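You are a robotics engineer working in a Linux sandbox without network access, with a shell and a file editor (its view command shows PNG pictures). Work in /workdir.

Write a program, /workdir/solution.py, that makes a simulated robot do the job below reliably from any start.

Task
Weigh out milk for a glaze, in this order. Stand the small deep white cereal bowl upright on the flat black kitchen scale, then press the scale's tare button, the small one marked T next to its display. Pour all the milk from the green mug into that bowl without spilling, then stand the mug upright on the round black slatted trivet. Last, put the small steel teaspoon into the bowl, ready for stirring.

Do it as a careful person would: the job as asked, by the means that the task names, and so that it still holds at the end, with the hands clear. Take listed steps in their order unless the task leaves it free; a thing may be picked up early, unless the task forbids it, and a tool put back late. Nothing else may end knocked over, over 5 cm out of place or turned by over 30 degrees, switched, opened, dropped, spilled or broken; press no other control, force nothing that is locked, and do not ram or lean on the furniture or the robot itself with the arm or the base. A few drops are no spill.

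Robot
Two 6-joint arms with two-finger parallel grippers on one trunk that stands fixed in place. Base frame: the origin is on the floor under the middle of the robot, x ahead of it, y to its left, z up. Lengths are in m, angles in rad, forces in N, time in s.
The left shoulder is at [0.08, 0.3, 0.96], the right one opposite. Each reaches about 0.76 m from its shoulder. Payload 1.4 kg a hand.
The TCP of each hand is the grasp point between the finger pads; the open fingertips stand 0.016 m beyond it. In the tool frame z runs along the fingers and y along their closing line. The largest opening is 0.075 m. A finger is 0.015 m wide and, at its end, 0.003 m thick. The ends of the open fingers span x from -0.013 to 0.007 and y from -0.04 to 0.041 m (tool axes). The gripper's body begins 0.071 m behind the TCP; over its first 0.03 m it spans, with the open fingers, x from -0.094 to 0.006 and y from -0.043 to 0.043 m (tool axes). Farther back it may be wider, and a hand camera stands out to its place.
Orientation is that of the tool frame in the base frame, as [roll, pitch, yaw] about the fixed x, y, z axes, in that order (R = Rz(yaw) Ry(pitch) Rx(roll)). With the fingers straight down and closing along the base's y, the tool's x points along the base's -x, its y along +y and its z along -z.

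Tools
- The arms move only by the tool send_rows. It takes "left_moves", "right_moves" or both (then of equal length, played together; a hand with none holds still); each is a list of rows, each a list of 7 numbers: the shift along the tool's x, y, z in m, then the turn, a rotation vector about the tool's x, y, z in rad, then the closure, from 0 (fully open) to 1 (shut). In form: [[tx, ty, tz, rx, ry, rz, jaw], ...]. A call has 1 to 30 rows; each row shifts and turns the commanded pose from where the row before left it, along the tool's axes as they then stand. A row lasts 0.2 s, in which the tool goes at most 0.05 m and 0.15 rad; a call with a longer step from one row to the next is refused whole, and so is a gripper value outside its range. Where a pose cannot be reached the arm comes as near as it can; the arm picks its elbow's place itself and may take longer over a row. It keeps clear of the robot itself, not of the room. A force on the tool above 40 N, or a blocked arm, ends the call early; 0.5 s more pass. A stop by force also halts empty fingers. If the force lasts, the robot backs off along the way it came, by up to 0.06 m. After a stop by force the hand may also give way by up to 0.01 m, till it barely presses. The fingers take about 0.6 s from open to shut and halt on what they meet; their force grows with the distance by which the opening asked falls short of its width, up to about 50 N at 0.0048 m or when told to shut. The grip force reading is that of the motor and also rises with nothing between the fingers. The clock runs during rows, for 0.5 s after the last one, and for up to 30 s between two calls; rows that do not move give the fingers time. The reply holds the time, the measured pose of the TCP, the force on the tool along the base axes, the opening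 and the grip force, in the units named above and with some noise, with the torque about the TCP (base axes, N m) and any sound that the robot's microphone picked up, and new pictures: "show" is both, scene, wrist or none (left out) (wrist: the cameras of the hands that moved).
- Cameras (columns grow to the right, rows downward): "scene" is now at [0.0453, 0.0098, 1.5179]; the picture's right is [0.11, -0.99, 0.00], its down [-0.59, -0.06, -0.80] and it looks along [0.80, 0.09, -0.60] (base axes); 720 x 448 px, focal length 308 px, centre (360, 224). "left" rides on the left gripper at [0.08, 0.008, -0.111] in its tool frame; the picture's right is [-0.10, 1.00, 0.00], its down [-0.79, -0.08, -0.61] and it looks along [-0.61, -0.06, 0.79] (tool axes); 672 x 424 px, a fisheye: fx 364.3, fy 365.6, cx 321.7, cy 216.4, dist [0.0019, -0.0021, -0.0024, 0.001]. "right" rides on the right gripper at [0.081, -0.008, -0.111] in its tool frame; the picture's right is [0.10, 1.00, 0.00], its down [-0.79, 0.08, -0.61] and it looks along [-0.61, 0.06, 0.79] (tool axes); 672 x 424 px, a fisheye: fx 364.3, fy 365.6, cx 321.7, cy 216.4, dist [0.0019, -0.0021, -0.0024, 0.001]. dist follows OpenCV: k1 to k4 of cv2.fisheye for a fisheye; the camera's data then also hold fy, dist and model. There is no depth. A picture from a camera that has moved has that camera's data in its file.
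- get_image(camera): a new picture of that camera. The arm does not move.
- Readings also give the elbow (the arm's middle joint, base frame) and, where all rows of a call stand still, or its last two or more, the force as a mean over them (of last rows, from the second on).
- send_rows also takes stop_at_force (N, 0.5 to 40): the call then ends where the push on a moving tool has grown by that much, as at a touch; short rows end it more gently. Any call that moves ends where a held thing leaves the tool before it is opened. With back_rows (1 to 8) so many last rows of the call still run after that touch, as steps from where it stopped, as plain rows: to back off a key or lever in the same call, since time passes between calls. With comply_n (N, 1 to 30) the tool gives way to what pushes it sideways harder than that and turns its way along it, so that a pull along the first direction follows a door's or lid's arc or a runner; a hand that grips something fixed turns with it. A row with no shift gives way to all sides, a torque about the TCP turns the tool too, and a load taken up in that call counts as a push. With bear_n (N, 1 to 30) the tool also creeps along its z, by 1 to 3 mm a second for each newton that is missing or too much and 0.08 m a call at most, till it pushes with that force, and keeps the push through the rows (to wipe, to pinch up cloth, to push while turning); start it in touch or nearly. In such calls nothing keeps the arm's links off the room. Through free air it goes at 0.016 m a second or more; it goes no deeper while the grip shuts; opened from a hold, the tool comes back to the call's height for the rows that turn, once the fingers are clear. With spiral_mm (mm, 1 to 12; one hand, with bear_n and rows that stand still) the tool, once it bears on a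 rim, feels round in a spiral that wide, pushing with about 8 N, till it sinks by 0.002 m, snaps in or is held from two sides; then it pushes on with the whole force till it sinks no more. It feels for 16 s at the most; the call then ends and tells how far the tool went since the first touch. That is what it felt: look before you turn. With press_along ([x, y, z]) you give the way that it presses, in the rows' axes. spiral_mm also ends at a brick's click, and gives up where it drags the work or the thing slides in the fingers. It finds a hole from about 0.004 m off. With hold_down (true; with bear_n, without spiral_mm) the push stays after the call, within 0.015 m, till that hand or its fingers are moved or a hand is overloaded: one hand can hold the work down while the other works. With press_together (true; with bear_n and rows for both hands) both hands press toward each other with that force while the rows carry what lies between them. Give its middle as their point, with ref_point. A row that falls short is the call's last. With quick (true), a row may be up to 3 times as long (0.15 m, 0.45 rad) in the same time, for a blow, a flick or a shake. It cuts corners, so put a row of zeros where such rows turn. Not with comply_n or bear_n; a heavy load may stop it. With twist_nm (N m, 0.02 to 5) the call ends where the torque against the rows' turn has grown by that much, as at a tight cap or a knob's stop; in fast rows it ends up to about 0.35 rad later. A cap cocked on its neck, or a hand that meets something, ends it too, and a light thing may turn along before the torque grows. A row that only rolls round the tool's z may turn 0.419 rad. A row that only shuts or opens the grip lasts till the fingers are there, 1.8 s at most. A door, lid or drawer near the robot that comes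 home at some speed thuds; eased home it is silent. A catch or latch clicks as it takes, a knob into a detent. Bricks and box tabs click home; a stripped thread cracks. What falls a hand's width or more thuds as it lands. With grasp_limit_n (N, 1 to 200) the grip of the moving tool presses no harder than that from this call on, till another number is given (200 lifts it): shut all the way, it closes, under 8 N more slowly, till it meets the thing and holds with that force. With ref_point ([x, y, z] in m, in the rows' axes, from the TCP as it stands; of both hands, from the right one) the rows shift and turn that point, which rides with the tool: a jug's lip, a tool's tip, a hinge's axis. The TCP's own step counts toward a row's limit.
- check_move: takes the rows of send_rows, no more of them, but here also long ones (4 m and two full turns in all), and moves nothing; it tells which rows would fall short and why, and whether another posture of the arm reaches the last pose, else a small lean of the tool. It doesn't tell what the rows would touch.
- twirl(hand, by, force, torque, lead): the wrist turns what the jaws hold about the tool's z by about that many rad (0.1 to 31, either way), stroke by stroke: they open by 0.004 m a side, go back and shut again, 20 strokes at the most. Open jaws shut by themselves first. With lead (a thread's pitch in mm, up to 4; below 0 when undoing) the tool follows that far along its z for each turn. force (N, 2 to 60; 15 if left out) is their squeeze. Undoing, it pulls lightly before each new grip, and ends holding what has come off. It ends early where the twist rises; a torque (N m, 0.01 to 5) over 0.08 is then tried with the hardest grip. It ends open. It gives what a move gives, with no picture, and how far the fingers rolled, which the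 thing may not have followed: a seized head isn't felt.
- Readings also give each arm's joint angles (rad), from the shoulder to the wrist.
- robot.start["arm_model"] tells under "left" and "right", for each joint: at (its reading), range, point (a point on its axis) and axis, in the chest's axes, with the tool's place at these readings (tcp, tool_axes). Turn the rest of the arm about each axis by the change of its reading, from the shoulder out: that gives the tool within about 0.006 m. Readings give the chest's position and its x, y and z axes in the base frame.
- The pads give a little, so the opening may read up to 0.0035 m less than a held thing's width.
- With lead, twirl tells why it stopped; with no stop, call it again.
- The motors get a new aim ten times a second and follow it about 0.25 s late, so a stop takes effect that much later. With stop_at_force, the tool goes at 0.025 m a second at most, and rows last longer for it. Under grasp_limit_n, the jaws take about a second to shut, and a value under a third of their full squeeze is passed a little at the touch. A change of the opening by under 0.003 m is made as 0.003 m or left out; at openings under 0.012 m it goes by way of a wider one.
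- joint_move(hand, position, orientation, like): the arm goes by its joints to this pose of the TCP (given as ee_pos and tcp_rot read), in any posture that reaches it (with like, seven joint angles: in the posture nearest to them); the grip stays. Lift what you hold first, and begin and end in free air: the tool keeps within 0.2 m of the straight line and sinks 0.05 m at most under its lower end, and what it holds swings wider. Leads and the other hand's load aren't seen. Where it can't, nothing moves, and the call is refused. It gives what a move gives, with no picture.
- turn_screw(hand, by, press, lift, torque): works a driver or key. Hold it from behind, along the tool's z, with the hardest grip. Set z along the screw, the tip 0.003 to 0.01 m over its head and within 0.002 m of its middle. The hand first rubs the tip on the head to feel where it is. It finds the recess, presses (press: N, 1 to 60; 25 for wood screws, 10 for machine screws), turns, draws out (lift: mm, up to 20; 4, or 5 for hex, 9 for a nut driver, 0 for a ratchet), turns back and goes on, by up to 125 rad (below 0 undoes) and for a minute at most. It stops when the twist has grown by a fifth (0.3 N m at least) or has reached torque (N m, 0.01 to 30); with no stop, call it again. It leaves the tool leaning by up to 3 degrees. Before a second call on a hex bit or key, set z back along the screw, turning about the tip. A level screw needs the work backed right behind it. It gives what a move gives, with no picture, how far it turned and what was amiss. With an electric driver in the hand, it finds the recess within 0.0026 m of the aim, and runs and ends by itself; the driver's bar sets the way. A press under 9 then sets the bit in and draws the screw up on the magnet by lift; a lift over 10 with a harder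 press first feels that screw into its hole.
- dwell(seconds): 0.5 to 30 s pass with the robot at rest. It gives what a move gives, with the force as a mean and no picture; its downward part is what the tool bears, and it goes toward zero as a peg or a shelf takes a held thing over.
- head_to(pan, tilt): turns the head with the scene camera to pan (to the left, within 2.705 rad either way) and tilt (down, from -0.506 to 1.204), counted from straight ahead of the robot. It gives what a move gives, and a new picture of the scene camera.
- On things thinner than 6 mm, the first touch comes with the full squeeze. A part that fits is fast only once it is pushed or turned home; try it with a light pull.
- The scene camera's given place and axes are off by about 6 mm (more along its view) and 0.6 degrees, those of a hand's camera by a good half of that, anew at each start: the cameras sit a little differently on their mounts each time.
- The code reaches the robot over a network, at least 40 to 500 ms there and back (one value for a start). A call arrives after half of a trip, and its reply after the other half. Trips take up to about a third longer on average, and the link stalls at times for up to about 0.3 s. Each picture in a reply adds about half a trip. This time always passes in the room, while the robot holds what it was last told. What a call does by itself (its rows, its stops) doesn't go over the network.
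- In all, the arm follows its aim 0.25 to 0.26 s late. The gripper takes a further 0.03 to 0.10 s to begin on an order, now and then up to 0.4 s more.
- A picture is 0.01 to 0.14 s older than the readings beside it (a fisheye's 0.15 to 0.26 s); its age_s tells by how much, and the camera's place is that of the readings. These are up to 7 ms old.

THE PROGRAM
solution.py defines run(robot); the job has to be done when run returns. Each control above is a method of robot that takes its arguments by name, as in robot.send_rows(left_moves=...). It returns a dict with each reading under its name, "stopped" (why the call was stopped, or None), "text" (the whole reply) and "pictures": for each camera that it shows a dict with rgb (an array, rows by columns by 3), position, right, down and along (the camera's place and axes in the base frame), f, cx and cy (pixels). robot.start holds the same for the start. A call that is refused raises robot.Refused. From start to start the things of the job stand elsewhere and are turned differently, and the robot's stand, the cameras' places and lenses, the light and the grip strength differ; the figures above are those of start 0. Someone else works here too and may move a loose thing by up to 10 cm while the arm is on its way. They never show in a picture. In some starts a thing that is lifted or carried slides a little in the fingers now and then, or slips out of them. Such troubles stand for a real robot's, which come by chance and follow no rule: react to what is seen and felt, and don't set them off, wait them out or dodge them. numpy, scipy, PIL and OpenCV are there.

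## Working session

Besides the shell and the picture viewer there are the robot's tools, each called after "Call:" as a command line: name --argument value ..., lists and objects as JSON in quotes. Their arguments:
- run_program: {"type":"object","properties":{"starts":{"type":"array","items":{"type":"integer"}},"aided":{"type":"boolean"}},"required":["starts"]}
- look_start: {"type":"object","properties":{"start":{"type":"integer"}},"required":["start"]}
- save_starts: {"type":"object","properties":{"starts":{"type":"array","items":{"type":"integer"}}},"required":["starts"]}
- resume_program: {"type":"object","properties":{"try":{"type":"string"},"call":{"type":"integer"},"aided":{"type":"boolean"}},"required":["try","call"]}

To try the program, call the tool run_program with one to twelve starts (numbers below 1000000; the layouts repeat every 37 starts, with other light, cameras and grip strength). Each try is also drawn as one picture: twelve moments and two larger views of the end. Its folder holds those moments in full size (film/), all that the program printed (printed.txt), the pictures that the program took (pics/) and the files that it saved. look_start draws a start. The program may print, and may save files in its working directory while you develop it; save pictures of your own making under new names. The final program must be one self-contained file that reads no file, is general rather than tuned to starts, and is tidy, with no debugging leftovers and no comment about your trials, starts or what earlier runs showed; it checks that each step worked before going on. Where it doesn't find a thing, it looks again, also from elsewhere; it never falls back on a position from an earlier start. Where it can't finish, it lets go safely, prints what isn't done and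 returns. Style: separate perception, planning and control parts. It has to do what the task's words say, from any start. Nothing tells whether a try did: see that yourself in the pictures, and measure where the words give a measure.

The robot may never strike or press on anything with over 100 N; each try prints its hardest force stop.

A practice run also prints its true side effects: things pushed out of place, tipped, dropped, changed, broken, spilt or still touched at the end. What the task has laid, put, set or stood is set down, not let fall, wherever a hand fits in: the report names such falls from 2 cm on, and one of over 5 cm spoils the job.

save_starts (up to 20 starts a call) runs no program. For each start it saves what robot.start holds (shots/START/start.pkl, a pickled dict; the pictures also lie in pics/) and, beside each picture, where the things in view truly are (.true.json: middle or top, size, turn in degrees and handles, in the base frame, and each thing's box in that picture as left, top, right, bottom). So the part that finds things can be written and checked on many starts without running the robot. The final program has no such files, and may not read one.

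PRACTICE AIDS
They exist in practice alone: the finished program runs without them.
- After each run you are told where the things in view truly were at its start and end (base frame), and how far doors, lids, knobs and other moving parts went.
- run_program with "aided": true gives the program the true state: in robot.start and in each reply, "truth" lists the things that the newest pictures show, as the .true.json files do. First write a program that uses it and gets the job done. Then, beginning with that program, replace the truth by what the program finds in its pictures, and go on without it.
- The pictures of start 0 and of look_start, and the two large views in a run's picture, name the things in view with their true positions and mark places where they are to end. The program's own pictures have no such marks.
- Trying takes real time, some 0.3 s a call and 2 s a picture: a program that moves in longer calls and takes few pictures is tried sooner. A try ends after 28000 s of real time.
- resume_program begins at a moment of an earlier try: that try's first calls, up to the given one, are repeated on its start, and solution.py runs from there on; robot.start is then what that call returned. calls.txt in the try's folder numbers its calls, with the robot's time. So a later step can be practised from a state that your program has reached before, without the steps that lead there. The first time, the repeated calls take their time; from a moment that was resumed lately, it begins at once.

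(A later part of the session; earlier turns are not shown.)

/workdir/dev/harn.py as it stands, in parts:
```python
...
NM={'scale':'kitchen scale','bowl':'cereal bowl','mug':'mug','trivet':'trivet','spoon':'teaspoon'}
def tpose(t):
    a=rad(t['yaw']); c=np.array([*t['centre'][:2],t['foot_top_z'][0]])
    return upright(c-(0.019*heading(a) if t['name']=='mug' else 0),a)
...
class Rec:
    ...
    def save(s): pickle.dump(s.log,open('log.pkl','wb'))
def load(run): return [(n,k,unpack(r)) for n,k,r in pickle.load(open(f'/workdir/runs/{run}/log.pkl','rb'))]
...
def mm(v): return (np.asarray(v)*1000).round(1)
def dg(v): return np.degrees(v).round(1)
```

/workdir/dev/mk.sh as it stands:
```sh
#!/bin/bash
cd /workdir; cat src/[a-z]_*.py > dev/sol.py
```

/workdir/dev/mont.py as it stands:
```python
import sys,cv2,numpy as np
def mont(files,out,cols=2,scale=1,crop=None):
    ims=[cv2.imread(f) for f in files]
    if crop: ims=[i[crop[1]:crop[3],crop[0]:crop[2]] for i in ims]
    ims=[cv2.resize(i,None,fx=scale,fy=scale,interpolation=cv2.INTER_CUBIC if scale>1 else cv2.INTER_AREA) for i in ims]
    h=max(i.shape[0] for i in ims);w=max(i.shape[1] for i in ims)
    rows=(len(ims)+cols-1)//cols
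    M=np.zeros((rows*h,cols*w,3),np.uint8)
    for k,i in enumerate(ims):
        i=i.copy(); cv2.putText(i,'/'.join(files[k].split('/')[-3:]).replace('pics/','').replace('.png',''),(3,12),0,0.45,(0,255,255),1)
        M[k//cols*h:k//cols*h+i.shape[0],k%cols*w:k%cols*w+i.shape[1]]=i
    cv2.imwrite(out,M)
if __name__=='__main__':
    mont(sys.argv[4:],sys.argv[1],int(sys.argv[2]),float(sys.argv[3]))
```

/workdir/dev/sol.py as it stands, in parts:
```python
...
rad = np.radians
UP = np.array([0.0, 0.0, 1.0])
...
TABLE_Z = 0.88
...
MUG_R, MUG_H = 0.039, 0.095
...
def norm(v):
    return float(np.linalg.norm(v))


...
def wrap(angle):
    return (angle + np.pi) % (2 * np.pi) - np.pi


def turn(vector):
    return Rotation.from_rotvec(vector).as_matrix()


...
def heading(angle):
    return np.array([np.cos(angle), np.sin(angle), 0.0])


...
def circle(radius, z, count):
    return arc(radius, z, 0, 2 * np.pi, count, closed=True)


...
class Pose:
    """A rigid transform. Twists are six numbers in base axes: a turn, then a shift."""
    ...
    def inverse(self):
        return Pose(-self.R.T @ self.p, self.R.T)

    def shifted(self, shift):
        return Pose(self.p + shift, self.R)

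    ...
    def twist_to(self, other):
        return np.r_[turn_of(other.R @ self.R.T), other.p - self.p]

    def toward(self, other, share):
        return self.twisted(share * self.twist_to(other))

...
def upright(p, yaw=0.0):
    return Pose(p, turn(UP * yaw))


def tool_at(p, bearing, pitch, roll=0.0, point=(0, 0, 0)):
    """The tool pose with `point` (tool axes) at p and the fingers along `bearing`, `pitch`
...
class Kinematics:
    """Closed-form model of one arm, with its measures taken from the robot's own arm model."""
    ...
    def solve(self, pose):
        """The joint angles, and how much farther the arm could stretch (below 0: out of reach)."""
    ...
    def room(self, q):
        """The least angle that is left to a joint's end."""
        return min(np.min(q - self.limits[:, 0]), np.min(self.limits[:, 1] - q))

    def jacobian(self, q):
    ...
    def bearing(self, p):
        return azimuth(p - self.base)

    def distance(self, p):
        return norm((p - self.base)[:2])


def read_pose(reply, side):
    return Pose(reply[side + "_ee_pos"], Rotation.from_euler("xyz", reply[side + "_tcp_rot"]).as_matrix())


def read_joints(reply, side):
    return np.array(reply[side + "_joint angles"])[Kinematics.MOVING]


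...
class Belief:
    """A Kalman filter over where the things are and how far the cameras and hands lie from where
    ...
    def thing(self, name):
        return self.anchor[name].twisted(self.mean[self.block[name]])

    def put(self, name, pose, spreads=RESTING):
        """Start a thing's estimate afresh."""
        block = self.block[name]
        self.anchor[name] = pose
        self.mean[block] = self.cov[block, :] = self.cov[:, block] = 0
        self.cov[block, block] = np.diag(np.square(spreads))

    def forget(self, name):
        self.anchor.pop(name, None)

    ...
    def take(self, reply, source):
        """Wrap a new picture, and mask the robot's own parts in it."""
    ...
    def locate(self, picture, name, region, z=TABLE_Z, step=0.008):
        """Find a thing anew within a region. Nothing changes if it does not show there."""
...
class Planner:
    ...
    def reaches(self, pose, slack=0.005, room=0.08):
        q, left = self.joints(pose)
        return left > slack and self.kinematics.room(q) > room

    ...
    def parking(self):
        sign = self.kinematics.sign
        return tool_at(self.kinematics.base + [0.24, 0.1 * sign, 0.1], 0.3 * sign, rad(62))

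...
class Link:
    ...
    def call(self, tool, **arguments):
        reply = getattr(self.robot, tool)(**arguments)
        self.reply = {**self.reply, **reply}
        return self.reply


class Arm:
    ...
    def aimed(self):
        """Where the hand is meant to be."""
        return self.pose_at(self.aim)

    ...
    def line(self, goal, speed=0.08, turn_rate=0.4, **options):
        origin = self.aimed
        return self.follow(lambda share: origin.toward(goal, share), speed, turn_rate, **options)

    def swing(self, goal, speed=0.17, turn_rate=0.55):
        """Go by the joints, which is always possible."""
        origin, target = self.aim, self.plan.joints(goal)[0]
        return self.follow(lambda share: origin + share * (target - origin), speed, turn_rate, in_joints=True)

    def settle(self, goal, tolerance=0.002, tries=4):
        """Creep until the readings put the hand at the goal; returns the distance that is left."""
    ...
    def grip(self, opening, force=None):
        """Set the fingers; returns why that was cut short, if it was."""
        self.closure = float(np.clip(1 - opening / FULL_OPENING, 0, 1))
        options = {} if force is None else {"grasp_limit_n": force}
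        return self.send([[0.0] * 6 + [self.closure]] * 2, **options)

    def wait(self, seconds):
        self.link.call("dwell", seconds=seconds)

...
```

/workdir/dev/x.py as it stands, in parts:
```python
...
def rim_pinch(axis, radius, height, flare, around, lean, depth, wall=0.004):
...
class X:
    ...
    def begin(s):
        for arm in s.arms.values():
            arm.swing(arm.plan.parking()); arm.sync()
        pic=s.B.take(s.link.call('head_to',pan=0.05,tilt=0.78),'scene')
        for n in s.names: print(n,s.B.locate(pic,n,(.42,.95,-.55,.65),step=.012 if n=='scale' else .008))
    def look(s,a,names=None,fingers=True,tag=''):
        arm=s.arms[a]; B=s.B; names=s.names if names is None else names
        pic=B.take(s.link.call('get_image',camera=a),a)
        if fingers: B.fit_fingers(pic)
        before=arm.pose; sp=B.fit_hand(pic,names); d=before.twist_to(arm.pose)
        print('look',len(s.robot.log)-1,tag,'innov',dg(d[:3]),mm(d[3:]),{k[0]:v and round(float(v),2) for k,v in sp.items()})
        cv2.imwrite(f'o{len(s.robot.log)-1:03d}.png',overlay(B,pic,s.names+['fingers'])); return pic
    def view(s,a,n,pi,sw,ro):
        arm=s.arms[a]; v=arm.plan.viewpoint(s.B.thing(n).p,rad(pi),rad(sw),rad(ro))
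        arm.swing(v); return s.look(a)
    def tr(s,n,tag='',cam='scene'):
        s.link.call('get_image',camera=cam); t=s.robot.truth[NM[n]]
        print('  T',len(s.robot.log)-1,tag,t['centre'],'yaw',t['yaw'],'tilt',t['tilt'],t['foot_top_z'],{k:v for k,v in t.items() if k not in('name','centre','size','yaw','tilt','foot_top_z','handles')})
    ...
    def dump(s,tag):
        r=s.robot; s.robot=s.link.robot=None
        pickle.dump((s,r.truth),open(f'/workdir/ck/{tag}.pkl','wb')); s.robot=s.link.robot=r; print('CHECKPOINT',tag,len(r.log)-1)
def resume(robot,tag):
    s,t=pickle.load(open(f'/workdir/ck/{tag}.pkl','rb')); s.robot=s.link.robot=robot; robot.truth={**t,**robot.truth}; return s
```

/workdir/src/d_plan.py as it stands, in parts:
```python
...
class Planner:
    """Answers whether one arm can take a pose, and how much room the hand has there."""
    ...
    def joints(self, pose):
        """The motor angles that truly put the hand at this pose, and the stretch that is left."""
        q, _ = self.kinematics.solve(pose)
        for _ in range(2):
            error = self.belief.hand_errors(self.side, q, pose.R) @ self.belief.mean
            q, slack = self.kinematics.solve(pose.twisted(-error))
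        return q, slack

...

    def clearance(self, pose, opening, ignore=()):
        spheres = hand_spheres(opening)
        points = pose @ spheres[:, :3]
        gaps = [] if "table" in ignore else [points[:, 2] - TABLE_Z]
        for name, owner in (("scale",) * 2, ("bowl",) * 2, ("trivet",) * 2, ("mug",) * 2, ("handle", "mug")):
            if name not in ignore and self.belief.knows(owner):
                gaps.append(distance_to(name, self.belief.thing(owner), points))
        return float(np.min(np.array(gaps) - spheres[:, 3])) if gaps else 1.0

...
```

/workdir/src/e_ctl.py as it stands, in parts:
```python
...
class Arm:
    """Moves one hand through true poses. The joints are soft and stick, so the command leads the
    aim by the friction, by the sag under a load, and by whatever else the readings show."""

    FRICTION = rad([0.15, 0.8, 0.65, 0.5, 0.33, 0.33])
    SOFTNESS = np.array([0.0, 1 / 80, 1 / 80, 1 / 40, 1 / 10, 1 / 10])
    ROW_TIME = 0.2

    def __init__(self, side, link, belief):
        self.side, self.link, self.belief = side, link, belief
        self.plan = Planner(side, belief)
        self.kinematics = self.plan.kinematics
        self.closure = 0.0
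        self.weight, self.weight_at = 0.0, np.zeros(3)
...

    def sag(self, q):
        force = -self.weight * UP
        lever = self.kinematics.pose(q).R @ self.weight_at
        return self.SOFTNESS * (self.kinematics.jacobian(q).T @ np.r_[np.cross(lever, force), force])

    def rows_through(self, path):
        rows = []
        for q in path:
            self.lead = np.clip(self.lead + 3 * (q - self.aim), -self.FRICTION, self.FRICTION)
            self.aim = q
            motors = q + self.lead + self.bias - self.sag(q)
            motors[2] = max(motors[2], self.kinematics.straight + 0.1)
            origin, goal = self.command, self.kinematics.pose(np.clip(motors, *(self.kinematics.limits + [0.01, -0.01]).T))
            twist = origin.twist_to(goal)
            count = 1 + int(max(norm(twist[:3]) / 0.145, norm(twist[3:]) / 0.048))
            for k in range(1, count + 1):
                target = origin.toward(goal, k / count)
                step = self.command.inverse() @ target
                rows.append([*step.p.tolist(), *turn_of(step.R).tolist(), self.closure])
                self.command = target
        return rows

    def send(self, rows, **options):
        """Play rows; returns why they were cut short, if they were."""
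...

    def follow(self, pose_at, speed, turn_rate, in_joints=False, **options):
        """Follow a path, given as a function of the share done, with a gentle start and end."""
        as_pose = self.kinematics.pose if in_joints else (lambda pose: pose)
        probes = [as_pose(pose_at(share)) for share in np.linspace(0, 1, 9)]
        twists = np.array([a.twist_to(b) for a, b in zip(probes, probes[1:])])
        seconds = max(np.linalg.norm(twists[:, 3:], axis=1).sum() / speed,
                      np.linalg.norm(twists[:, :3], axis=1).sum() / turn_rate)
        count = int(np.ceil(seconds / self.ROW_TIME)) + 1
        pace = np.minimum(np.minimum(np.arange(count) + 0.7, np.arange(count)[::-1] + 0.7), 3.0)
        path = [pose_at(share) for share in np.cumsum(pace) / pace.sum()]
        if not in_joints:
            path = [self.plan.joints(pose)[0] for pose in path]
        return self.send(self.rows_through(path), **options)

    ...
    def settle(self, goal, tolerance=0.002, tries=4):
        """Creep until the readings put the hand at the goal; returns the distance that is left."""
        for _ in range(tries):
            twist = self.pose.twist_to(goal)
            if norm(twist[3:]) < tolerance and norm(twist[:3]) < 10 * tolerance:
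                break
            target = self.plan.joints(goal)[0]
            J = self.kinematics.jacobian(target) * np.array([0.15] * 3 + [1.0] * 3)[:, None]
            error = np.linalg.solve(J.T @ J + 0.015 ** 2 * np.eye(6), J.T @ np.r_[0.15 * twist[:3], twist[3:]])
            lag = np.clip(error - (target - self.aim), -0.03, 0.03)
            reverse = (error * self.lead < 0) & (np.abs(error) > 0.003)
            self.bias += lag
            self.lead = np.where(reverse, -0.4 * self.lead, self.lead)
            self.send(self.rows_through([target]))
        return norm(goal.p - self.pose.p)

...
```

```bash
cd /workdir; cat > dev/cmd.py <<'E'
import sys; sys.path.insert(0,'/workdir/dev')
from x import *
def show(run,tag,a):
    s,t=pickle.load(open(f'/workdir/ck/{tag}.pkl','rb')); c=s.arms[a].command; K=s.B.kinematics[a]
    for i,(n,k,r) in enumerate(load(run)):
        if a+'_moves' not in k: continue
        for row in k[a+'_moves']: c=c@Pose(row[:3],turn(row[3:6]))
        m=read_pose(r,a); q=read_joints(r,a); qc,sl=K.solve(c); d=c.twist_to(m); b=K.bearing(m.p)
        print(i,len(k[a+'_moves']),'t',r['t'],'cmd r,z',mm([K.distance(c.p),c.p[2]]),'meas-cmd r,z',mm([K.distance(m.p)-K.distance(c.p),d[5]]),'pitch',dg(d[:3]@heading(b+np.pi/2)),'qc',dg(qc[1:4]),'q',dg(q[1:4]),'slack',mm(sl),[l for l in r['text'].split('\n') if not l.startswith(('t:','left','right','chest','head'))])
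show(*sys.argv[1:])
E
mv dev/cmd.py dev/showcmd.py; python dev/showcmd.py 008_start14 s14 right
```

```text
1 2 t 26.0 cmd r,z [591.2 986. ] meas-cmd r,z [-1.9  4.4] pitch -0.2 qc [41.5 57.  34.7] q [40.7 57.3 34.9] slack 36.3 []
2 9 t 28.7 cmd r,z [665.9 967.9] meas-cmd r,z [ 8.7 31.1] pitch -5.1 qc [65.9 19.5 41.6] q [63.3 20.8 37.7] slack 0.6 []
3 1 t 29.9 cmd r,z [670.4 992.6] meas-cmd r,z [ -0.6 -12.4] pitch 1.1 qc [64.1 19.5 39.9] q [63.3 23.3 38. ] slack 0.6 []
4 1 t 31.3 cmd r,z [ 674.4 1011. ] meas-cmd r,z [ -0.9 -10.3] pitch 0.8 qc [63.  19.5 38.2] q [61.1 25.  35.4] slack 0.6 []
5 1 t 32.4 cmd r,z [ 678.7 1021.5] meas-cmd r,z [0.8 9.6] pitch -1.3 qc [62.6 19.5 36.5] q [61.2 21.1 35. ] slack 0.6 []
6 1 t 33.5 cmd r,z [ 677.3 1006.6] meas-cmd r,z [0.3 4.2] pitch -0.3 qc [63.6 19.5 37.4] q [64.1 17.8 38.2] slack 0.6 []
8 8 t 36.9 cmd r,z [694.4 962.6] meas-cmd r,z [2.1 3.6] pitch -1.0 qc [68.9 19.5 32. ] q [67.4 22.4 29.6] slack 0.6 []
9 1 t 38.2 cmd r,z [687.  987.9] meas-cmd r,z [  1.3 -13.5] pitch 0.5 qc [66.1 19.5 34.4] q [65.1 24.1 31.3] slack 0.6 []
10 1 t 39.3 cmd r,z [686.6 991.3] meas-cmd r,z [ 0.8 10.7] pitch -1.3 qc [65.7 19.5 34.5] q [64.4 20.7 33.4] slack 0.6 []
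11 1 t 40.5 cmd r,z [689.1 968.6] meas-cmd r,z [-1.4 -6.6] pitch 1.1 qc [67.9 19.5 33.9] q [69.9 16.  36.4] slack 0.6 []
12 1 t 41.6 cmd r,z [689.8 982.6] meas-cmd r,z [  0.3 -14.1] pitch 0.9 qc [66.8 19.5 33.5] q [66.  23.6 31.1] slack 0.6 []
15 2 t 44.7 cmd r,z [689.8 982.6] meas-cmd r,z [ -2.1 -10.7] pitch 1.1 qc [66.8 19.5 33.5] q [65.4 23.7 31.8] slack 0.6 []
18 9 t 48.7 cmd r,z [ 677.3 1014.7] meas-cmd r,z [ -8.9 -39.9] pitch 6.2 qc [63.  19.5 37.2] q [66.8 16.7 42.4] slack 0.6 []
20 11 t 52.4 cmd r,z [ 657.9 1053.1] meas-cmd r,z [ -8.5 -50.8] pitch 7.2 qc [58.2 19.5 42. ] q [58.9 25.1 42.9] slack 0.6 []
23 9 t 56.6 cmd r,z [ 670.3 1024.5] meas-cmd r,z [-10.7 -48.3] pitch 7.1 qc [61.6 19.5 39.1] q [62.9 23.2 41.3] slack 0.6 []
25 16 t 61.5 cmd r,z [ 670.  1103.4] meas-cmd r,z [ -5.1 -54.6] pitch 8.1 qc [54.1 25.5 29.8] q [56.  28.2 33.3] slack 2.7 []
28 17 t 67.1 cmd r,z [ 666.5 1039.9] meas-cmd r,z [ -9.5 -36.3] pitch 6.2 qc [60.  19.5 39.8] q [62.6 18.5 44.5] slack 0.6 []
30 15 t 71.6 cmd r,z [ 698.1 1031.7] meas-cmd r,z [-11.2 -40.1] pitch 6.5 qc [63.8 19.5 29.3] q [63.2 24.9 31. ] slack 0.6 []
32 2 t 73.8 cmd r,z [ 698.1 1031.7] meas-cmd r,z [ -1.2 -26.3] pitch 2.7 qc [63.8 19.5 29.3] q [63.3 24.5 27.5] slack 0.6 []
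34 6 t 76.7 cmd r,z [ 669.4 1031.6] meas-cmd r,z [ 3.7 -7.3] pitch 0.1 qc [60.9 19.5 39.2] q [62.5 17.9 39.2] slack 0.6 []
```

```bash
cd /workdir; python - <<'E'
import re
s=open('src/e_ctl.py').read()
s=s.replace("SOFTNESS = np.array([0.0, 1 / 80, 1 / 80, 1 / 40, 1 / 10, 1 / 10])","SOFTNESS = 1 / np.array([80, 80, 80, 10, 10, 10])")
s=s.replace('''    def sag(self, q):
        force = -self.weight * UP
        lever = self.kinematics.pose(q).R @ self.weight_at
        return self.SOFTNESS * (self.kinematics.jacobian(q).T @ np.r_[np.cross(lever, force), force])

    def rows_through(self, path):
        rows = []
        for q in path:
            self.lead = np.clip(self.lead + 3 * (q - self.aim), -self.FRICTION, self.FRICTION)
            self.aim = q
            motors = q + self.lead + self.bias - self.sag(q)
''','''    def sag(self, q):
        """How far the joints give for each newton that the hand carries."""
        lever = self.kinematics.pose(q).R @ self.weight_at
        return self.SOFTNESS * (self.kinematics.jacobian(q).T @ np.r_[np.cross(lever, -UP), -UP])

    def weigh(self):
        """Reckon the load from how far the joints hang from their aim; the next rows make up for it."""
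        sag = self.sag(self.aim)
        hang = read_joints(self.link.reply, self.side) - self.aim
        trust = sag / self.FRICTION ** 2
        return self.weight + (hang - self.bias) @ trust / (sag @ trust)

    def rows_through(self, path, weight=None):
        rows = []
        weights = np.linspace(self.weight, self.weight if weight is None else weight, len(path) + 1)[1:]
        for q, self.weight in zip(path, weights):
            self.lead = np.clip(self.lead + 3 * (q - self.aim), -self.FRICTION, self.FRICTION)
            self.bias *= np.exp(-norm(q - self.aim) / 0.5)
            self.aim = q
            motors = q + self.lead + self.bias - self.weight * self.sag(q)
''')
s=s.replace("def follow(self, pose_at, speed, turn_rate, in_joints=False, **options):","def follow(self, pose_at, speed, turn_rate, in_joints=False, weight=None, **options):")
s=s.replace('''                      np.linalg.norm(twists[:, :3], axis=1).sum() / turn_rate)
''','''                      np.linalg.norm(twists[:, :3], axis=1).sum() / turn_rate,
                      0.0 if weight is None else abs(weight - self.weight) / 2.5)
''')
s=s.replace('''            path = [self.plan.joints(pose)[0] for pose in path]
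        return self.send(self.rows_through(path), **options)''','''            path = [self.plan.joints(self.plan.pulled_in(pose))[0] for pose in path]
        return self.send(self.rows_through(path, weight), **options)''')
s=s.replace('''        for _ in range(tries):
            twist = self.pose.twist_to(goal)''','''        goal = self.plan.pulled_in(goal)
        for _ in range(tries):
            twist = self.pose.twist_to(goal)''')
open('src/e_ctl.py','w').write(s)
s=open('src/d_plan.py').read()
s=s.replace('''    def clearance(self''','''    def pulled_in(self, pose, slack=0.003):
        """The pose, drawn level toward the shoulder as far as the arm's length asks."""
        for _ in range(4):
            missing = slack - self.joints(pose)[1]
            if missing < 1e-4:
                break
            pose = pose.shifted(-missing * heading(self.kinematics.bearing(pose @ self.kinematics.wrist)))
        return pose

    def clearance(self''')
open('src/d_plan.py','w').write(s)
E
dev/mk.sh; cat > dev/lay.py <<'E'
from x import *
import json
def truth(k):
    d=json.load(open(f'/workdir/shots/{k}/pics/000_scene.true.json'))['things']; return {t['name']:t for t in d}
def world(k):
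    st=pickle.load(open(f'/workdir/shots/{k}/start.pkl','rb')); T=truth(k)
    B=Belief({a:Kinematics(st,a) for a in('left','right')})
    for n in('scale','bowl','mug','trivet'): B.put(n,tpose(T[NM[n]]))
    return B,T
E
cd dev; python - <<'E'
from lay import *
B,T=world(0); P=Planner('right',B); K=P.kinematics
def maxr(f):
    r=.5
    while P.joints(f(K.base*[1,1,0]+UP*TABLE_Z+r*heading(.3)))[1]>.003: r+=.001
    return round(r,3)
for lean,depth in((45,.024),(52,.024),(57,.022),(60,.02),(64,.017),(68,.014),(72,.011)):
    print('rim',lean,depth,[maxr(lambda m:rim_pinch(m,MUG_R,MUG_H,0,.3-rad(th),rad(lean),depth)) for th in(90,100,110,120)], 'cam',round(P.clearance(rim_pinch(np.array([.2,-.3,TABLE_Z]),MUG_R,MUG_H,0,-rad(90),rad(lean),depth),.03,['mug','handle']),3))
for p in(10,13,16,20,25):
    f=lambda m:tool_at(m+UP*0.085-0.014*heading(.3),.3,rad(p),point=(0.003,0,0.017))
    print('chord',p,maxr(f),round(P.clearance(f(np.array([.2,-.3,TABLE_Z])),.075,['mug','handle']),3))
for k in range(37):
    B,T=world(k); m=B.thing('mug'); L,R=B.kinematics['left'],B.kinematics['right']
    if R.distance(m.p)>.685: print(k,mm(m.p[:2]),round(R.distance(m.p),3),dg(wrap(m.yaw-R.bearing(m.p))),'L',round(L.distance(m.p),3),dg(wrap(m.yaw-L.bearing(m.p))),'trivet',mm((B.thing('trivet').p-m.p)[:2]@turn(UP*R.bearing(m.p))[:2,:2]),'scale',mm((B.thing('scale').p-m.p)[:2]@turn(UP*R.bearing(m.p))[:2,:2]))
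E
```

```text
rim 45 0.024 [0.631, 0.636, 0.637, 0.632] cam 0.074
rim 52 0.024 [0.661, 0.665, 0.665, 0.658] cam 0.07
rim 57 0.022 [0.68, 0.685, 0.684, 0.676] cam 0.058
rim 60 0.02 [0.691, 0.696, 0.695, 0.687] cam 0.051
rim 64 0.017 [0.706, 0.71, 0.709, 0.701] cam 0.043
rim 68 0.014 [0.719, 0.724, 0.722, 0.714] cam 0.035
rim 72 0.011 [0.732, 0.737, 0.735, 0.726] cam 0.027
chord 10 0.784 0.007
chord 13 0.776 0.015
chord 16 0.768 0.023
chord 20 0.755 0.034
chord 25 0.737 0.047
2 [ 799.2 -151.1] 0.754 -39.4 L 0.866 3.4 trivet [-218.5 -131.3] scale [-77.1 220.7]
3 [ 743.4 -164.5] 0.697 -124.2 L 0.826 -78.8 trivet [-208.5  -77.4] scale [-89.7 223.2]
4 [ 747.7 -138. ] 0.706 -102.3 L 0.815 -56.5 trivet [-186.8  -79.2] scale [-23.6 194.6]
5 [764.  -41.7] 0.75 157.8 L 0.783 -156.1 trivet [-243.6 -124. ] scale [-24.2 177.9]
8 [726.1 -70. ] 0.705 -13.0 L 0.762 35.0 trivet [-194.5  -75.7] scale [ 25.8 176.2]
9 [734.  -55.7] 0.717 158.1 L 0.762 -154.2 trivet [-214.5 -119.3] scale [ 11.9 191.1]
10 [ 750.9 -141.4] 0.709 -165.9 L 0.82 -120.4 trivet [-212.5  -31.9] scale [-56.1 260.5]
11 [716.   4.] 0.723 62.1 L 0.72 111.3 trivet [-114.3 -113.5] scale [ 43.  178.4]
16 [721.  -91.7] 0.693 -15.5 L 0.768 32.7 trivet [-208.8 -117. ] scale [ 40.8 186. ]
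18 [734.4 -88.2] 0.707 11.6 L 0.778 58.9 trivet [-166.2 -154.1] scale [ 37.5 190.7]
19 [798.7 -91. ] 0.768 76.2 L 0.836 119.9 trivet [-176.7 -122.5] scale [-55.  241.1]
20 [716.   14.7] 0.728 156.4 L 0.715 -154.5 trivet [-233.9 -152.5] scale [ 27.4 140.3]
21 [701.1 -15.7] 0.701 -18.9 L 0.715 31.2 trivet [ -97.8 -193.3] scale [ 61.3 150.7]
26 [ 777.  -123.1] 0.739 -97.9 L 0.832 -53.5 trivet [-248.4  -83.8] scale [-70.8 247.3]
27 [724.9 -61.7] 0.706 155.3 L 0.757 -156.4 trivet [-173.1 -130.6] scale [  2.9 200.4]
29 [734.  -58.7] 0.716 164.3 L 0.764 -148.0 trivet [-112.2 -165.2] scale [ 35.1 201.7]
30 [751.3 -11.1] 0.749 -145.7 L 0.758 -98.8 trivet [-243.9 -154.8] scale [ 27.5 165.2]
34 [791.4 -96. ] 0.759 -3.6 L 0.832 40.4 trivet [-202.4  -50.5] scale [-39.2 214.4]
36 [ 805.3 -234.3] 0.748 5.0 L 0.917 45.6 trivet [-163.6  -87.7] scale [-55. 234.]
```

```bash
cd /workdir; cat >> dev/x.py <<'E'
def bowl_plan(s):
    B=s.B; arm=s.arms['left']; P=arm.plan; K=arm.kinematics; bowl=B.thing('bowl'); scale=B.thing('scale'); b=K.bearing(bowl.p)
    best=None
    for lean in (1,-1,15,-15,30,-30,40,-40,50,-50,58,-58):
        for th in (0,20,35,50,65):
            around=b+np.pi-np.sign(lean)*rad(th)*-1
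            g=rim_pinch(bowl.p,BOWL_R,BOWL_H,rad(18),around,rad(lean),0.027)
            for off in (0,0.01,0.02,0.03):
                p=scale@np.array([0,0.012,SCALE_H]); p=p-off*heading(K.bearing(p))
                put=upright(p,bowl.yaw+K.bearing(p)-b)@bowl.inverse()@g
                cost=abs(lean)+0.1*th+800*off
                if best and cost>=best[0]: continue
                if all(P.reaches(x,0.006) for x in (g,put,put.shifted(0.015*UP))) and P.clearance(g,.03,['bowl'])>.01: best=(cost,lean,th,off,g,put)
    return best
def lift(s,a,weight,at,h=0.03):
    arm=s.arms[a]; arm.weight_at=arm.aimed.inverse()@at; p=arm.aimed
    arm.line(p,weight=weight); s.st(a,'ramp')
    arm.line(p.shifted(h*UP),speed=0.03); s.st(a,'up')
    for _ in range(2):
        w=arm.weigh(); print('   weight',round(w,2)); arm.line(arm.aimed,weight=w); s.st(a,'weighed')
def put_down(s,a,goal,opening):
    arm=s.arms[a]
    arm.line(goal.shifted(0.008*UP),speed=0.04); s.st(a,'over'); print('   weight',round(arm.weigh(),2))
    arm.line(goal.shifted(-0.003*UP),speed=0.015); s.st(a,'touch')
    arm.line(arm.aimed,weight=0); s.st(a,'unloaded'); arm.grip(opening); s.st(a,'open')
def do_bowl(s):
    a='left'; B=s.B; arm=s.arms[a]
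    s.view(a,'scale',60,0,0); s.view(a,'bowl',65,-15,-50)
    c,lean,th,off,g,put=bowl_plan(s); print('bowl plan',lean,th,off); rel=g.p-B.thing('bowl').p
    G=lambda:Pose(B.thing('bowl').p+rel,g.R)
    arm.grip(0.036,200); pre=lambda:G().shifted(-0.04*g.R[:,2]+0.015*UP)
    arm.swing(arm.plan.pulled_in(pre().shifted(0.03*UP))); arm.line(pre()); arm.settle(pre(),0.003,2); s.look(a)
    arm.line(G(),speed=0.04); arm.settle(G(),0.002,2); s.st(a); s.look(a); s.tr('bowl','pre')
    arm.grip(0); s.st(a,'grip'); s.tr('bowl','grip')
    lift(s,a,3.0,B.thing('bowl').p+0.03*UP,0.04); s.tr('bowl','lifted'); s.look(a,['scale'],False)
    arm.line(put.shifted(0.022*UP)); s.st(a,'carried'); s.tr('bowl','carried')
    put_down(s,a,put,0.036); s.tr('bowl','put')
    arm.line(arm.aimed.shifted(-0.04*arm.aimed.R[:,2]+0.02*UP)); arm.swing(arm.plan.parking())
    B.forget('bowl'); pic=B.take(s.link.call('get_image',camera='scene'),'scene'); p=B.thing('scale').p
    print(B.locate(pic,'bowl',(p[0]-.08,p[0]+.08,p[1]-.08,p[1]+.08),TABLE_Z+SCALE_H),mm(B.thing('bowl').p)); s.tr('bowl','end')
E
cat > solution.py <<'E'
import sys
sys.path.insert(0,'/workdir/dev')
from x import *
def run(robot):
    robot=Rec(robot)
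    try:
        s=X(robot); s.begin(); B=s.B
        do_bowl(s); a='right'
        s.view(a,'scale',55,0,0); s.view(a,'mug',55,20,-50); s.view(a,'mug',45,-10,0)
        s.dump('b'+os.getcwd().split('start')[-1])
    finally: robot.save()
E
```

```text
(no output)
```

Call:
run_program --starts '[14,7]' --aided true

```text
start 14: the program crashed; ended at 63 s after 36 calls; force stops 0; side effects: none; picture: runs/009_start14/film.png
truly, at the start (base frame, m): cereal bowl middle [0.627, 0.37, 0.914], turned -12.0 degrees; kitchen scale middle [0.674, 0.14, 0.889], turned -95.0 degrees; kitchen scale tare button middle [0.584, 0.092, 0.899], slid to -0.0 (shut 0.0, open 0.002); mug middle [0.732, -0.111, 0.927], turned 12.0 degrees; trivet middle [0.551, -0.23, 0.889], turned 0.0 degrees; teaspoon middle [0.491, 0.18, 0.887], turned 90.0 degrees
truly, at the end (base frame, m): cereal bowl middle [0.566, 0.338, 0.914], turned -33.0 degrees; kitchen scale middle [0.674, 0.14, 0.889], turned -95.0 degrees; kitchen scale tare button middle [0.584, 0.092, 0.899], slid to -0.0 (shut 0.0, open 0.002); mug middle [0.732, -0.111, 0.927], turned 12.0 degrees; trivet middle [0.551, -0.23, 0.889], turned 0.0 degrees; teaspoon middle [0.491, 0.18, 0.887], turned 90.0 degrees
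truly, parts that move: kitchen scale tare button slides from 0 (shut) to 2 (open) mm: -0 at the start, -0 to -0 on the way, -0 at the end; cutlery drawer slides from 0 (shut) to 400 (open) mm: 0 at the start, 0 to 0 on the way, 0 at the end
{'s': None, 'b': 0.23, 'm': None, 't': None}
  T 18 pre [0.565, 0.34, 0.916] yaw -31.0 tilt 4 [0.875, 0.957] {}
  S grip p [558.5 385.1 937.3] lag [ 0.8  3.  -0.5] q-cmd [ 0.2  0.2 -0.8 -0.6 -0.9  0.2] open 0.0 40.5 F [1.2, -1.0, 0.4]
  T 20 grip [0.566, 0.338, 0.914] yaw -33.0 tilt 0 [0.88, 0.948] {}
  S ramp p [566.7 387.8 949.1] lag [ 8.9  5.7 11.2] q-cmd [ 0.2  0.4  0.7 -0.2 -0.5 -0.3] open 0.0 39.8 F [5.6, -0.2, 1.3]
  S up p [568.4 388.6 996.9] lag [10.6  6.5 19.1] q-cmd [ 0.   0.3  0.9 -0.7 -0.1 -0.3] open 0.0 40.2 F [-3.6, -0.3, -3.9]
   weight 0.18
  S weighed p [557.  387.3 989.2] lag [-0.9  5.2 11.3] q-cmd [ 0.  -0.6 -0.1 -0.1 -0.   0.3] open 0.0 40.5 F [-4.1, -1.2, -0.7]
   weight 0.1
  S weighed p [555.8 386.2 986.9] lag [-2.1  4.1  9. ] q-cmd [ 0.1 -0.8  0.2 -0.2 -0.   0.2] open 0.0 40.3 F [-6.4, 0.2, -1.2]
  T 25 lifted [0.566, 0.338, 0.914] yaw -33.0 tilt 0 [0.88, 0.948] {}
look 26  innov [0. 0. 0.] [0. 0. 0.] {'s': None}
  S carried p [614.5 178.5 976.9] lag [ 0.3  1.5 -0.8] q-cmd [-0.3 -1.6  2.3 -1.5  0.2  0.2] open 0.0 40.3 F [-6.5, 3.2, -2.5]
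  T 28 carried [0.566, 0.338, 0.914] yaw -33.0 tilt 0 [0.88, 0.948] {}
  S over p [614.6 178.4 960.8] lag [ 0.5  1.3 -2.9] q-cmd [-0.3  1.  -0.4  0.4  0.2  0.1] open 0.0 40.2 F [10.1, -2.9, 2.3]
   weight 0.14
  S touch p [614.2 177.7 950. ] lag [-0.   0.6 -2.7] q-cmd [-0.2  1.1 -0.6  0.6  0.2  0.1] open 0.0 39.9 F [7.7, -1.7, 1.5]
  S unloaded p [613.  177.1 949. ] lag [-1.2  0.1 -3.8] q-cmd [-0.1  0.4  0.9 -0.3  0.2  0.1] open 0.0 40.5 F [7.4, -1.0, 1.8]
  S open p [613.1 178.6 948.4] lag [-1.2  1.6 -4.4] q-cmd [-0.2  0.4  0.9 -0.2  0.2  0.1] open 36.0 0.0 F [0.4, 0.0, 0.8]
  T 33 put [0.566, 0.338, 0.914] yaw -33.0 tilt 0 [0.88, 0.948] {}
Traceback (most recent call last):
  File "solution.py", line 8, in run
    do_bowl(s); a='right'
    ~~~~~~~^^^
  File "/workdir/dev/x.py", line 81, in do_bowl
    print(B.locate(pic,'bowl',(p[0]-.08,p[0]+.08,p[1]-.08,p[1]+.08),TABLE_Z+SCALE_H),mm(B.thing('bowl').p)); s.tr('bowl','end')
                                                                                        ~~~~~~~^^^^^^^^
  File "/workdir/dev/sol.py", line 387, in thing
    return self.anchor[name].twisted(self.mean[self.block[name]])
           ~~~~~~~~~~~^^^^^^
KeyError: 'bowl'

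start 7: the program ran to its end; ended at 59 s after 43 calls; force stops 0; side effects: none; picture: runs/009_start7/film.png
truly, at the start (base frame, m): cereal bowl middle [0.685, 0.355, 0.914], turned 6.0 degrees; kitchen scale middle [0.68, 0.135, 0.889], turned -90.0 degrees; kitchen scale tare button middle [0.594, 0.08, 0.899], slid to -0.0 (shut 0.0, open 0.002); mug middle [0.641, -0.026, 0.927], turned -158.0 degrees; trivet middle [0.714, -0.228, 0.889], turned -180.0 degrees; teaspoon middle [0.523, 0.307, 0.887], turned -115.0 degrees
truly, at the end (base frame, m): cereal bowl middle [0.694, 0.136, 0.932], turned -16.0 degrees; kitchen scale middle [0.68, 0.135, 0.889], turned -90.0 degrees; kitchen scale tare button middle [0.594, 0.08, 0.899], slid to -0.0 (shut 0.0, open 0.002); mug middle [0.641, -0.026, 0.927], turned -158.0 degrees; trivet middle [0.714, -0.228, 0.889], turned -180.0 degrees; teaspoon middle [0.523, 0.307, 0.887], turned -115.0 degrees; cutlery drawer middle [0.731, 0.099, 0.725], slid to 0.0 (shut 0.0, open 0.4)
truly, parts that move: kitchen scale tare button slides from 0 (shut) to 2 (open) mm: -0 at the start, -0 to -0 on the way, -0 at the end; cutlery drawer slides from 0 (shut) to 400 (open) mm: 0 at the start, 0 to 0 on the way, 0 at the end
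 innov [-0.2  0.4  0.3] [-3.5 -7.8 -0.9] {'s': 1.0, 'b': 1.0, 'm': None, 't': None}
bowl plan 30 35 0.01
look 15  innov [-0.4  0.8 -0.1] [-3.1  1.9 -1.4] {'s': 0.94, 'b': 1.0, 'm': None, 't': None}
  S  p [621.1 313.4 938.6] lag [0.  0.2 0.8] q-cmd [-0.2 -0.7  0.  -0.  -0.2 -0.2] open 35.9 0.1 F [-5.7, 0.7, -0.1]
look 17  innov [ 0.  -0.1  0.1] [-0.4  0.6  2.9] {'s': 0.89, 'b': 0.95, 'm': None, 't': None}
  T 18 pre [0.685, 0.355, 0.914] yaw 6.0 tilt 0 [0.88, 0.948] {}
  S grip p [617.9 312.1 938.2] lag [-2.7 -1.6 -2.6] q-cmd [-0.1 -0.7  0.3  0.5 -0.5 -0. ] open 10.4 51.7 F [-0.8, 0.4, 0.0]
  T 20 grip [0.689, 0.354, 0.916] yaw 3.0 tilt 4 [0.875, 0.958] {}
  S ramp p [619.4 312.1 939.8] lag [-1.4 -1.6 -1. ] q-cmd [-0.   0.8  1.   3.6 -0.6  0.9] open 10.4 52.2 F [-4.2, 0.5, -3.8]
  S up p [620.1 312.8 982.2] lag [-0.7 -0.9  1.4] q-cmd [-0.   0.3  2.2  2.2 -0.8  0.7] open 8.9 51.9 F [-8.9, 0.9, -5.7]
   weight 2.94
  S weighed p [620.1 312.6 982.2] lag [-0.9 -1.1  1.4] q-cmd [ 0.   0.2  2.3  2.1 -0.7  0.8] open 8.9 51.5 F [-8.5, -0.5, -5.9]
   weight 2.84
  S weighed p [619.9 311.9 980. ] lag [-1.3 -1.9 -0.8] q-cmd [ 0.1  0.6  1.8  2.6 -0.6  0.8] open 8.9 52.1 F [-14.5, -0.3, -8.8]
  T 25 lifted [0.691, 0.355, 0.954] yaw 4.0 tilt 5 [0.911, 0.996] {}
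look 26  innov [ 0.   0.1 -0.1] [ 0.3  0.6 -0.9] {'s': 0.97}
  S carried p [607.8 115.4 976.5] lag [-1.  -0.3 -1.1] q-cmd [-0.3 -0.1  3.   1.6 -0.8  1.3] open 8.9 52.3 F [-11.1, 4.4, -6.7]
  T 28 carried [0.687, 0.136, 0.949] yaw -16.0 tilt 5 [0.906, 0.991] {}
  S over p [609.  114.5 964. ] lag [ 0.2 -1.3  0.3] q-cmd [-0.2  2.1  0.3  3.2 -0.8  1.2] open 8.9 52.4 F [13.3, -4.4, 1.7]
   weight 2.97
  S touch p [610.9 114.  961.7] lag [ 2.1 -1.7  9. ] q-cmd [-0.2  1.3  0.4  2.6 -0.8  1.2] open 8.9 51.8 F [9.7, -2.8, 1.7]
  S unloaded p [608.3 114.2 960.1] lag [-0.7 -1.5  7.4] q-cmd [-0.  -0.5  0.4 -0.1 -0.3  0.2] open 8.9 51.9 F [-2.2, 0.6, -0.8]
  S open p [609.5 114.5 962.2] lag [ 0.5 -1.2  9.5] q-cmd [-0.  -0.5  0.1 -0.1 -0.1  0.2] open 35.9 0.1 F [-6.7, 1.9, -1.5]
  T 33 put [0.694, 0.136, 0.932] yaw -16.0 tilt 0 [0.898, 0.966] {}
True [685.8 133.1 898. ]
  T 37 end [0.694, 0.136, 0.932] yaw -16.0 tilt 0 [0.898, 0.966] {}
look 39  innov [-0.7  1.4  0.3] [-9.6 -5.3 -7.9] {'s': 0.76, 'b': 0.98, 'm': 0.95, 't': None}
look 41  innov [ 0.3 -0.1 -0. ] [ 1.5 -0.1  1.7] {'s': 0.62, 'b': 0.98, 'm': 0.71, 't': None}
look 43  innov [0.2 0.2 0.7] [ 0.7 -0.5 -0.8] {'s': 0.73, 'b': 1.0, 'm': 0.86, 't': 0.88}
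CHECKPOINT b7 43
```

```bash
cd /workdir/runs/009_start14; head -14 printed.txt; python ../../dev/mont.py /tmp/m.png 3 0.7 o0*.png film/0[3-5]*
```

```text
scale True
bowl True
mug True
trivet True
look 7  innov [ 0.2 -0.8 -1. ] [-8.5  2.5  1.4] {'s': 1.0, 'b': 1.0, 'm': 0.81, 't': 0.7}
look 9  innov [-0.3 -0.3 -0.3] [ 0.3 -0.3  1.8] {'s': 0.81, 'b': 0.08, 'm': None, 't': None}
bowl plan -30 20 0.01
look 14  innov [0. 0. 0.] [0. 0. 0.] {'s': None, 'b': 0.1, 'm': None, 't': None}
  S  p [559.2 381.4 937.3] lag [ 1.5 -0.7 -0.5] q-cmd [ 0.6  0.3 -0.8 -0.6 -1.2  0.2] open 35.9 0.1 F [-5.0, -1.4, -1.7]
look 17  innov [0. 0. 0.] [0. 0. 0.] {'s': None, 'b': 0.23, 'm': None, 't': None}
  T 18 pre [0.565, 0.34, 0.916] yaw -31.0 tilt 4 [0.875, 0.957] {}
  S grip p [558.5 385.1 937.3] lag [ 0.8  3.  -0.5] q-cmd [ 0.2  0.2 -0.8 -0.6 -0.9  0.2] open 0.0 40.5 F [1.2, -1.0, 0.4]
  T 20 grip [0.566, 0.338, 0.914] yaw -33.0 tilt 0 [0.88, 0.948] {}
  S ramp p [566.7 387.8 949.1] lag [ 8.9  5.7 11.2] q-cmd [ 0.2  0.4  0.7 -0.2 -0.5 -0.3] open 0.0 39.8 F [5.6, -0.2, 1.3]
```

View /tmp/m.png

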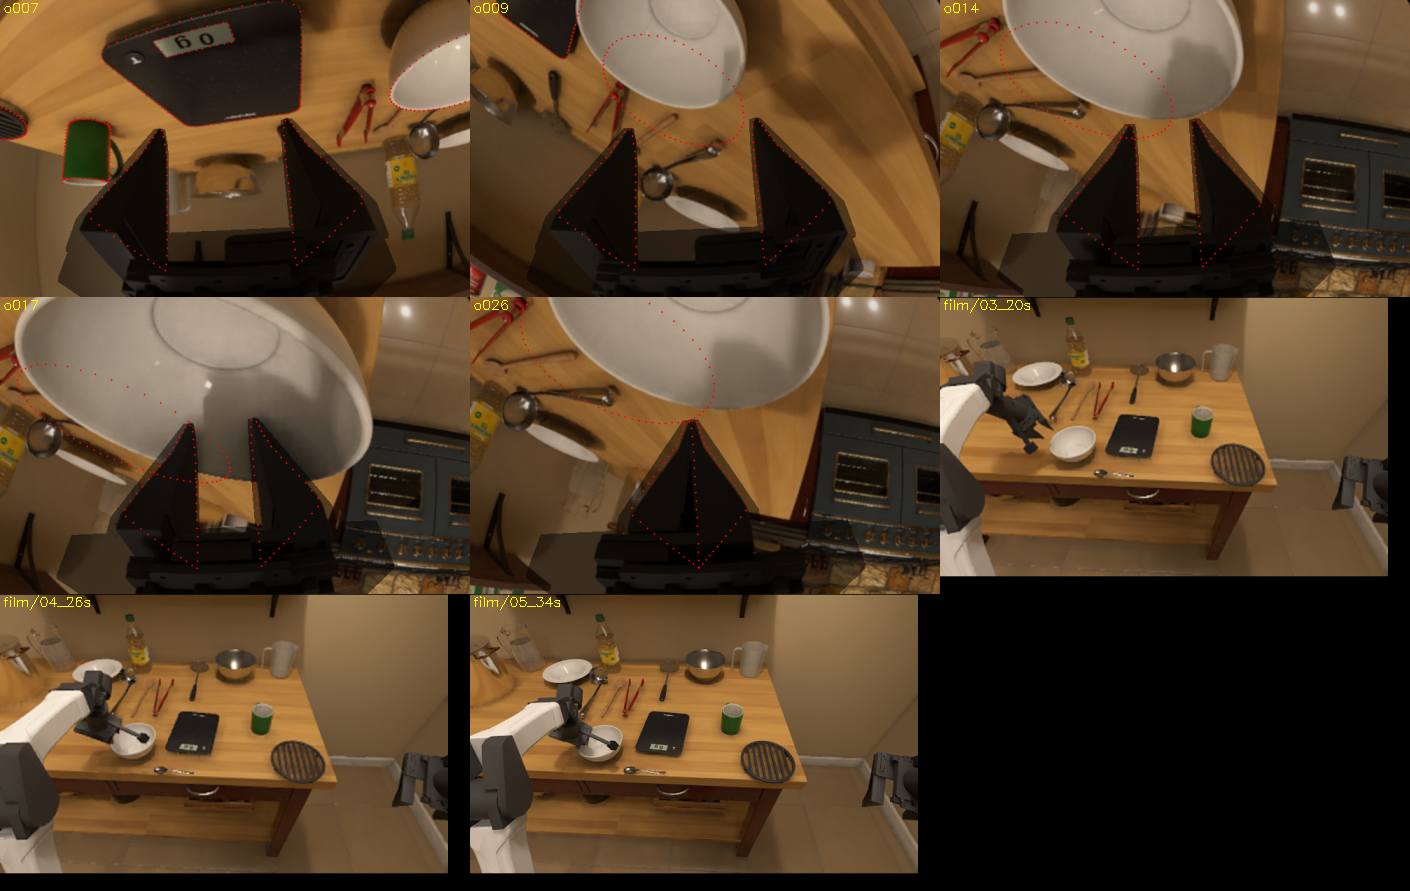

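```bash
cd /workdir; cat >> dev/x.py <<'E'
def pour_pose(s,a,held,d,tau,inset,short=0.0,margin=0.01):
    """held: upright mug pose orientation R0 and in-hand pose"""
    R0,in_hand=held; B=s.B; bowl=B.thing('bowl'); P=s.arms[a].plan
    Q=turn(np.cross(UP,d)*tau); R=Q@R0
    lip_local=R0.T@(MUG_R*d+MUG_H*UP)
    rim=bowl@circle(BOWL_R,BOWL_H,90); last=None
    for h in np.arange(0.12,0.004,-0.002):
        lip=bowl.p+UP*(BOWL_H+h)-(BOWL_R-inset)*d
        mug=Pose(lip-R@lip_local,R); x,y,z=(mug.inverse()@rim).T
        gap=np.maximum(np.maximum(np.hypot(x,y)-MUG_R,z-MUG_H),-z).min()
        tool=mug@in_hand.inverse()
        if gap<margin or P.clearance(tool,0.012,['mug','handle'])<margin: break
        last=tool,h
    return last
def do_pour(s,a,mug0,dyaw=90,top=110,step=8,rate=0.12):
    B=s.B; arm=s.arms[a]; in_hand=s.in_hand; bowl=B.thing('bowl'); K=arm.kinematics
    R0=upright(bowl.p,mug0.yaw+K.bearing(bowl.p)-0.12-K.bearing(mug0.p)).R; d=heading(K.bearing(bowl.p)-0.06+rad(dyaw))
    def at(t): return pour_pose(s,a,(R0,in_hand),d,rad(t),np.interp(t,[0,25,55,110],[-0.02,0.018,0.035,0.045]))
    for t in range(0,top+1,10):
        p,h=at(t); q,sl=arm.plan.joints(p); print('   plan',t,mm(h),mm(sl),dg(q),dg(K.room(q)))
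    arm.line(at(0)[0],speed=0.05); t=0
    while t<top:
        t2=min(top,t+(25 if t<25 else step)); A,Bp=at(t)[0],at(t2)[0]
        arm.follow(lambda u:A.toward(Bp,u),0.04,rate,weight=arm.weigh()); t=t2
        e=arm.pose@in_hand@np.array([0,0,MUG_H])-Bp@in_hand@np.array([0,0,MUG_H])
        print('  tilt',t,'err',mm(e),'w',round(arm.weigh(),2),'open',mm(arm.opening),end=''); s.tr('mug','')
        if t in(41,57,73,89,top): s.link.call('get_image',camera=a)
    arm.wait(3); s.tr('mug','waited')
    for t2 in (80,50,25,0): arm.line(at(t2)[0],speed=0.06,turn_rate=0.4)
    s.tr('mug','back'); print(arm.weigh())
E
cat > solution.py <<'E'
import sys
sys.path.insert(0,'/workdir/dev')
from x import *
def run(robot):
    robot=Rec(robot)
    try:
        s=resume(robot,'b7'); B=s.B; a='right'; arm=s.arms[a]
        yaw=rad(robot.truth['mug']['yaw'])
        M=lambda:upright(B.thing('mug').p,yaw)
        G=lambda:tool_at(M()@np.array([0.064,0,0.066]),yaw+np.pi,rad(30))
        pre=lambda:G().shifted(-0.045*G().R[:,2])
        arm.grip(0.045,200); arm.swing(pre().shifted(0.02*UP)); arm.line(pre()); arm.settle(pre(),0.003,2); s.look(a)
        arm.line(G(),speed=0.04); arm.settle(G(),0.002,2); s.st(a); s.look(a); s.tr('mug','pre')
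        arm.grip(0); s.st(a,'grip'); s.tr('mug','grip'); s.in_hand=arm.pose.inverse()@M(); m0=M()
        lift(s,a,4.0,M().p+0.04*UP,0.03); s.tr('mug','lifted'); s.look(a,['scale','bowl'],False); s.m0=m0; s.dump('h7')
        do_pour(s,a,m0)
    finally: robot.save()
E
```

```text
(no output)
```

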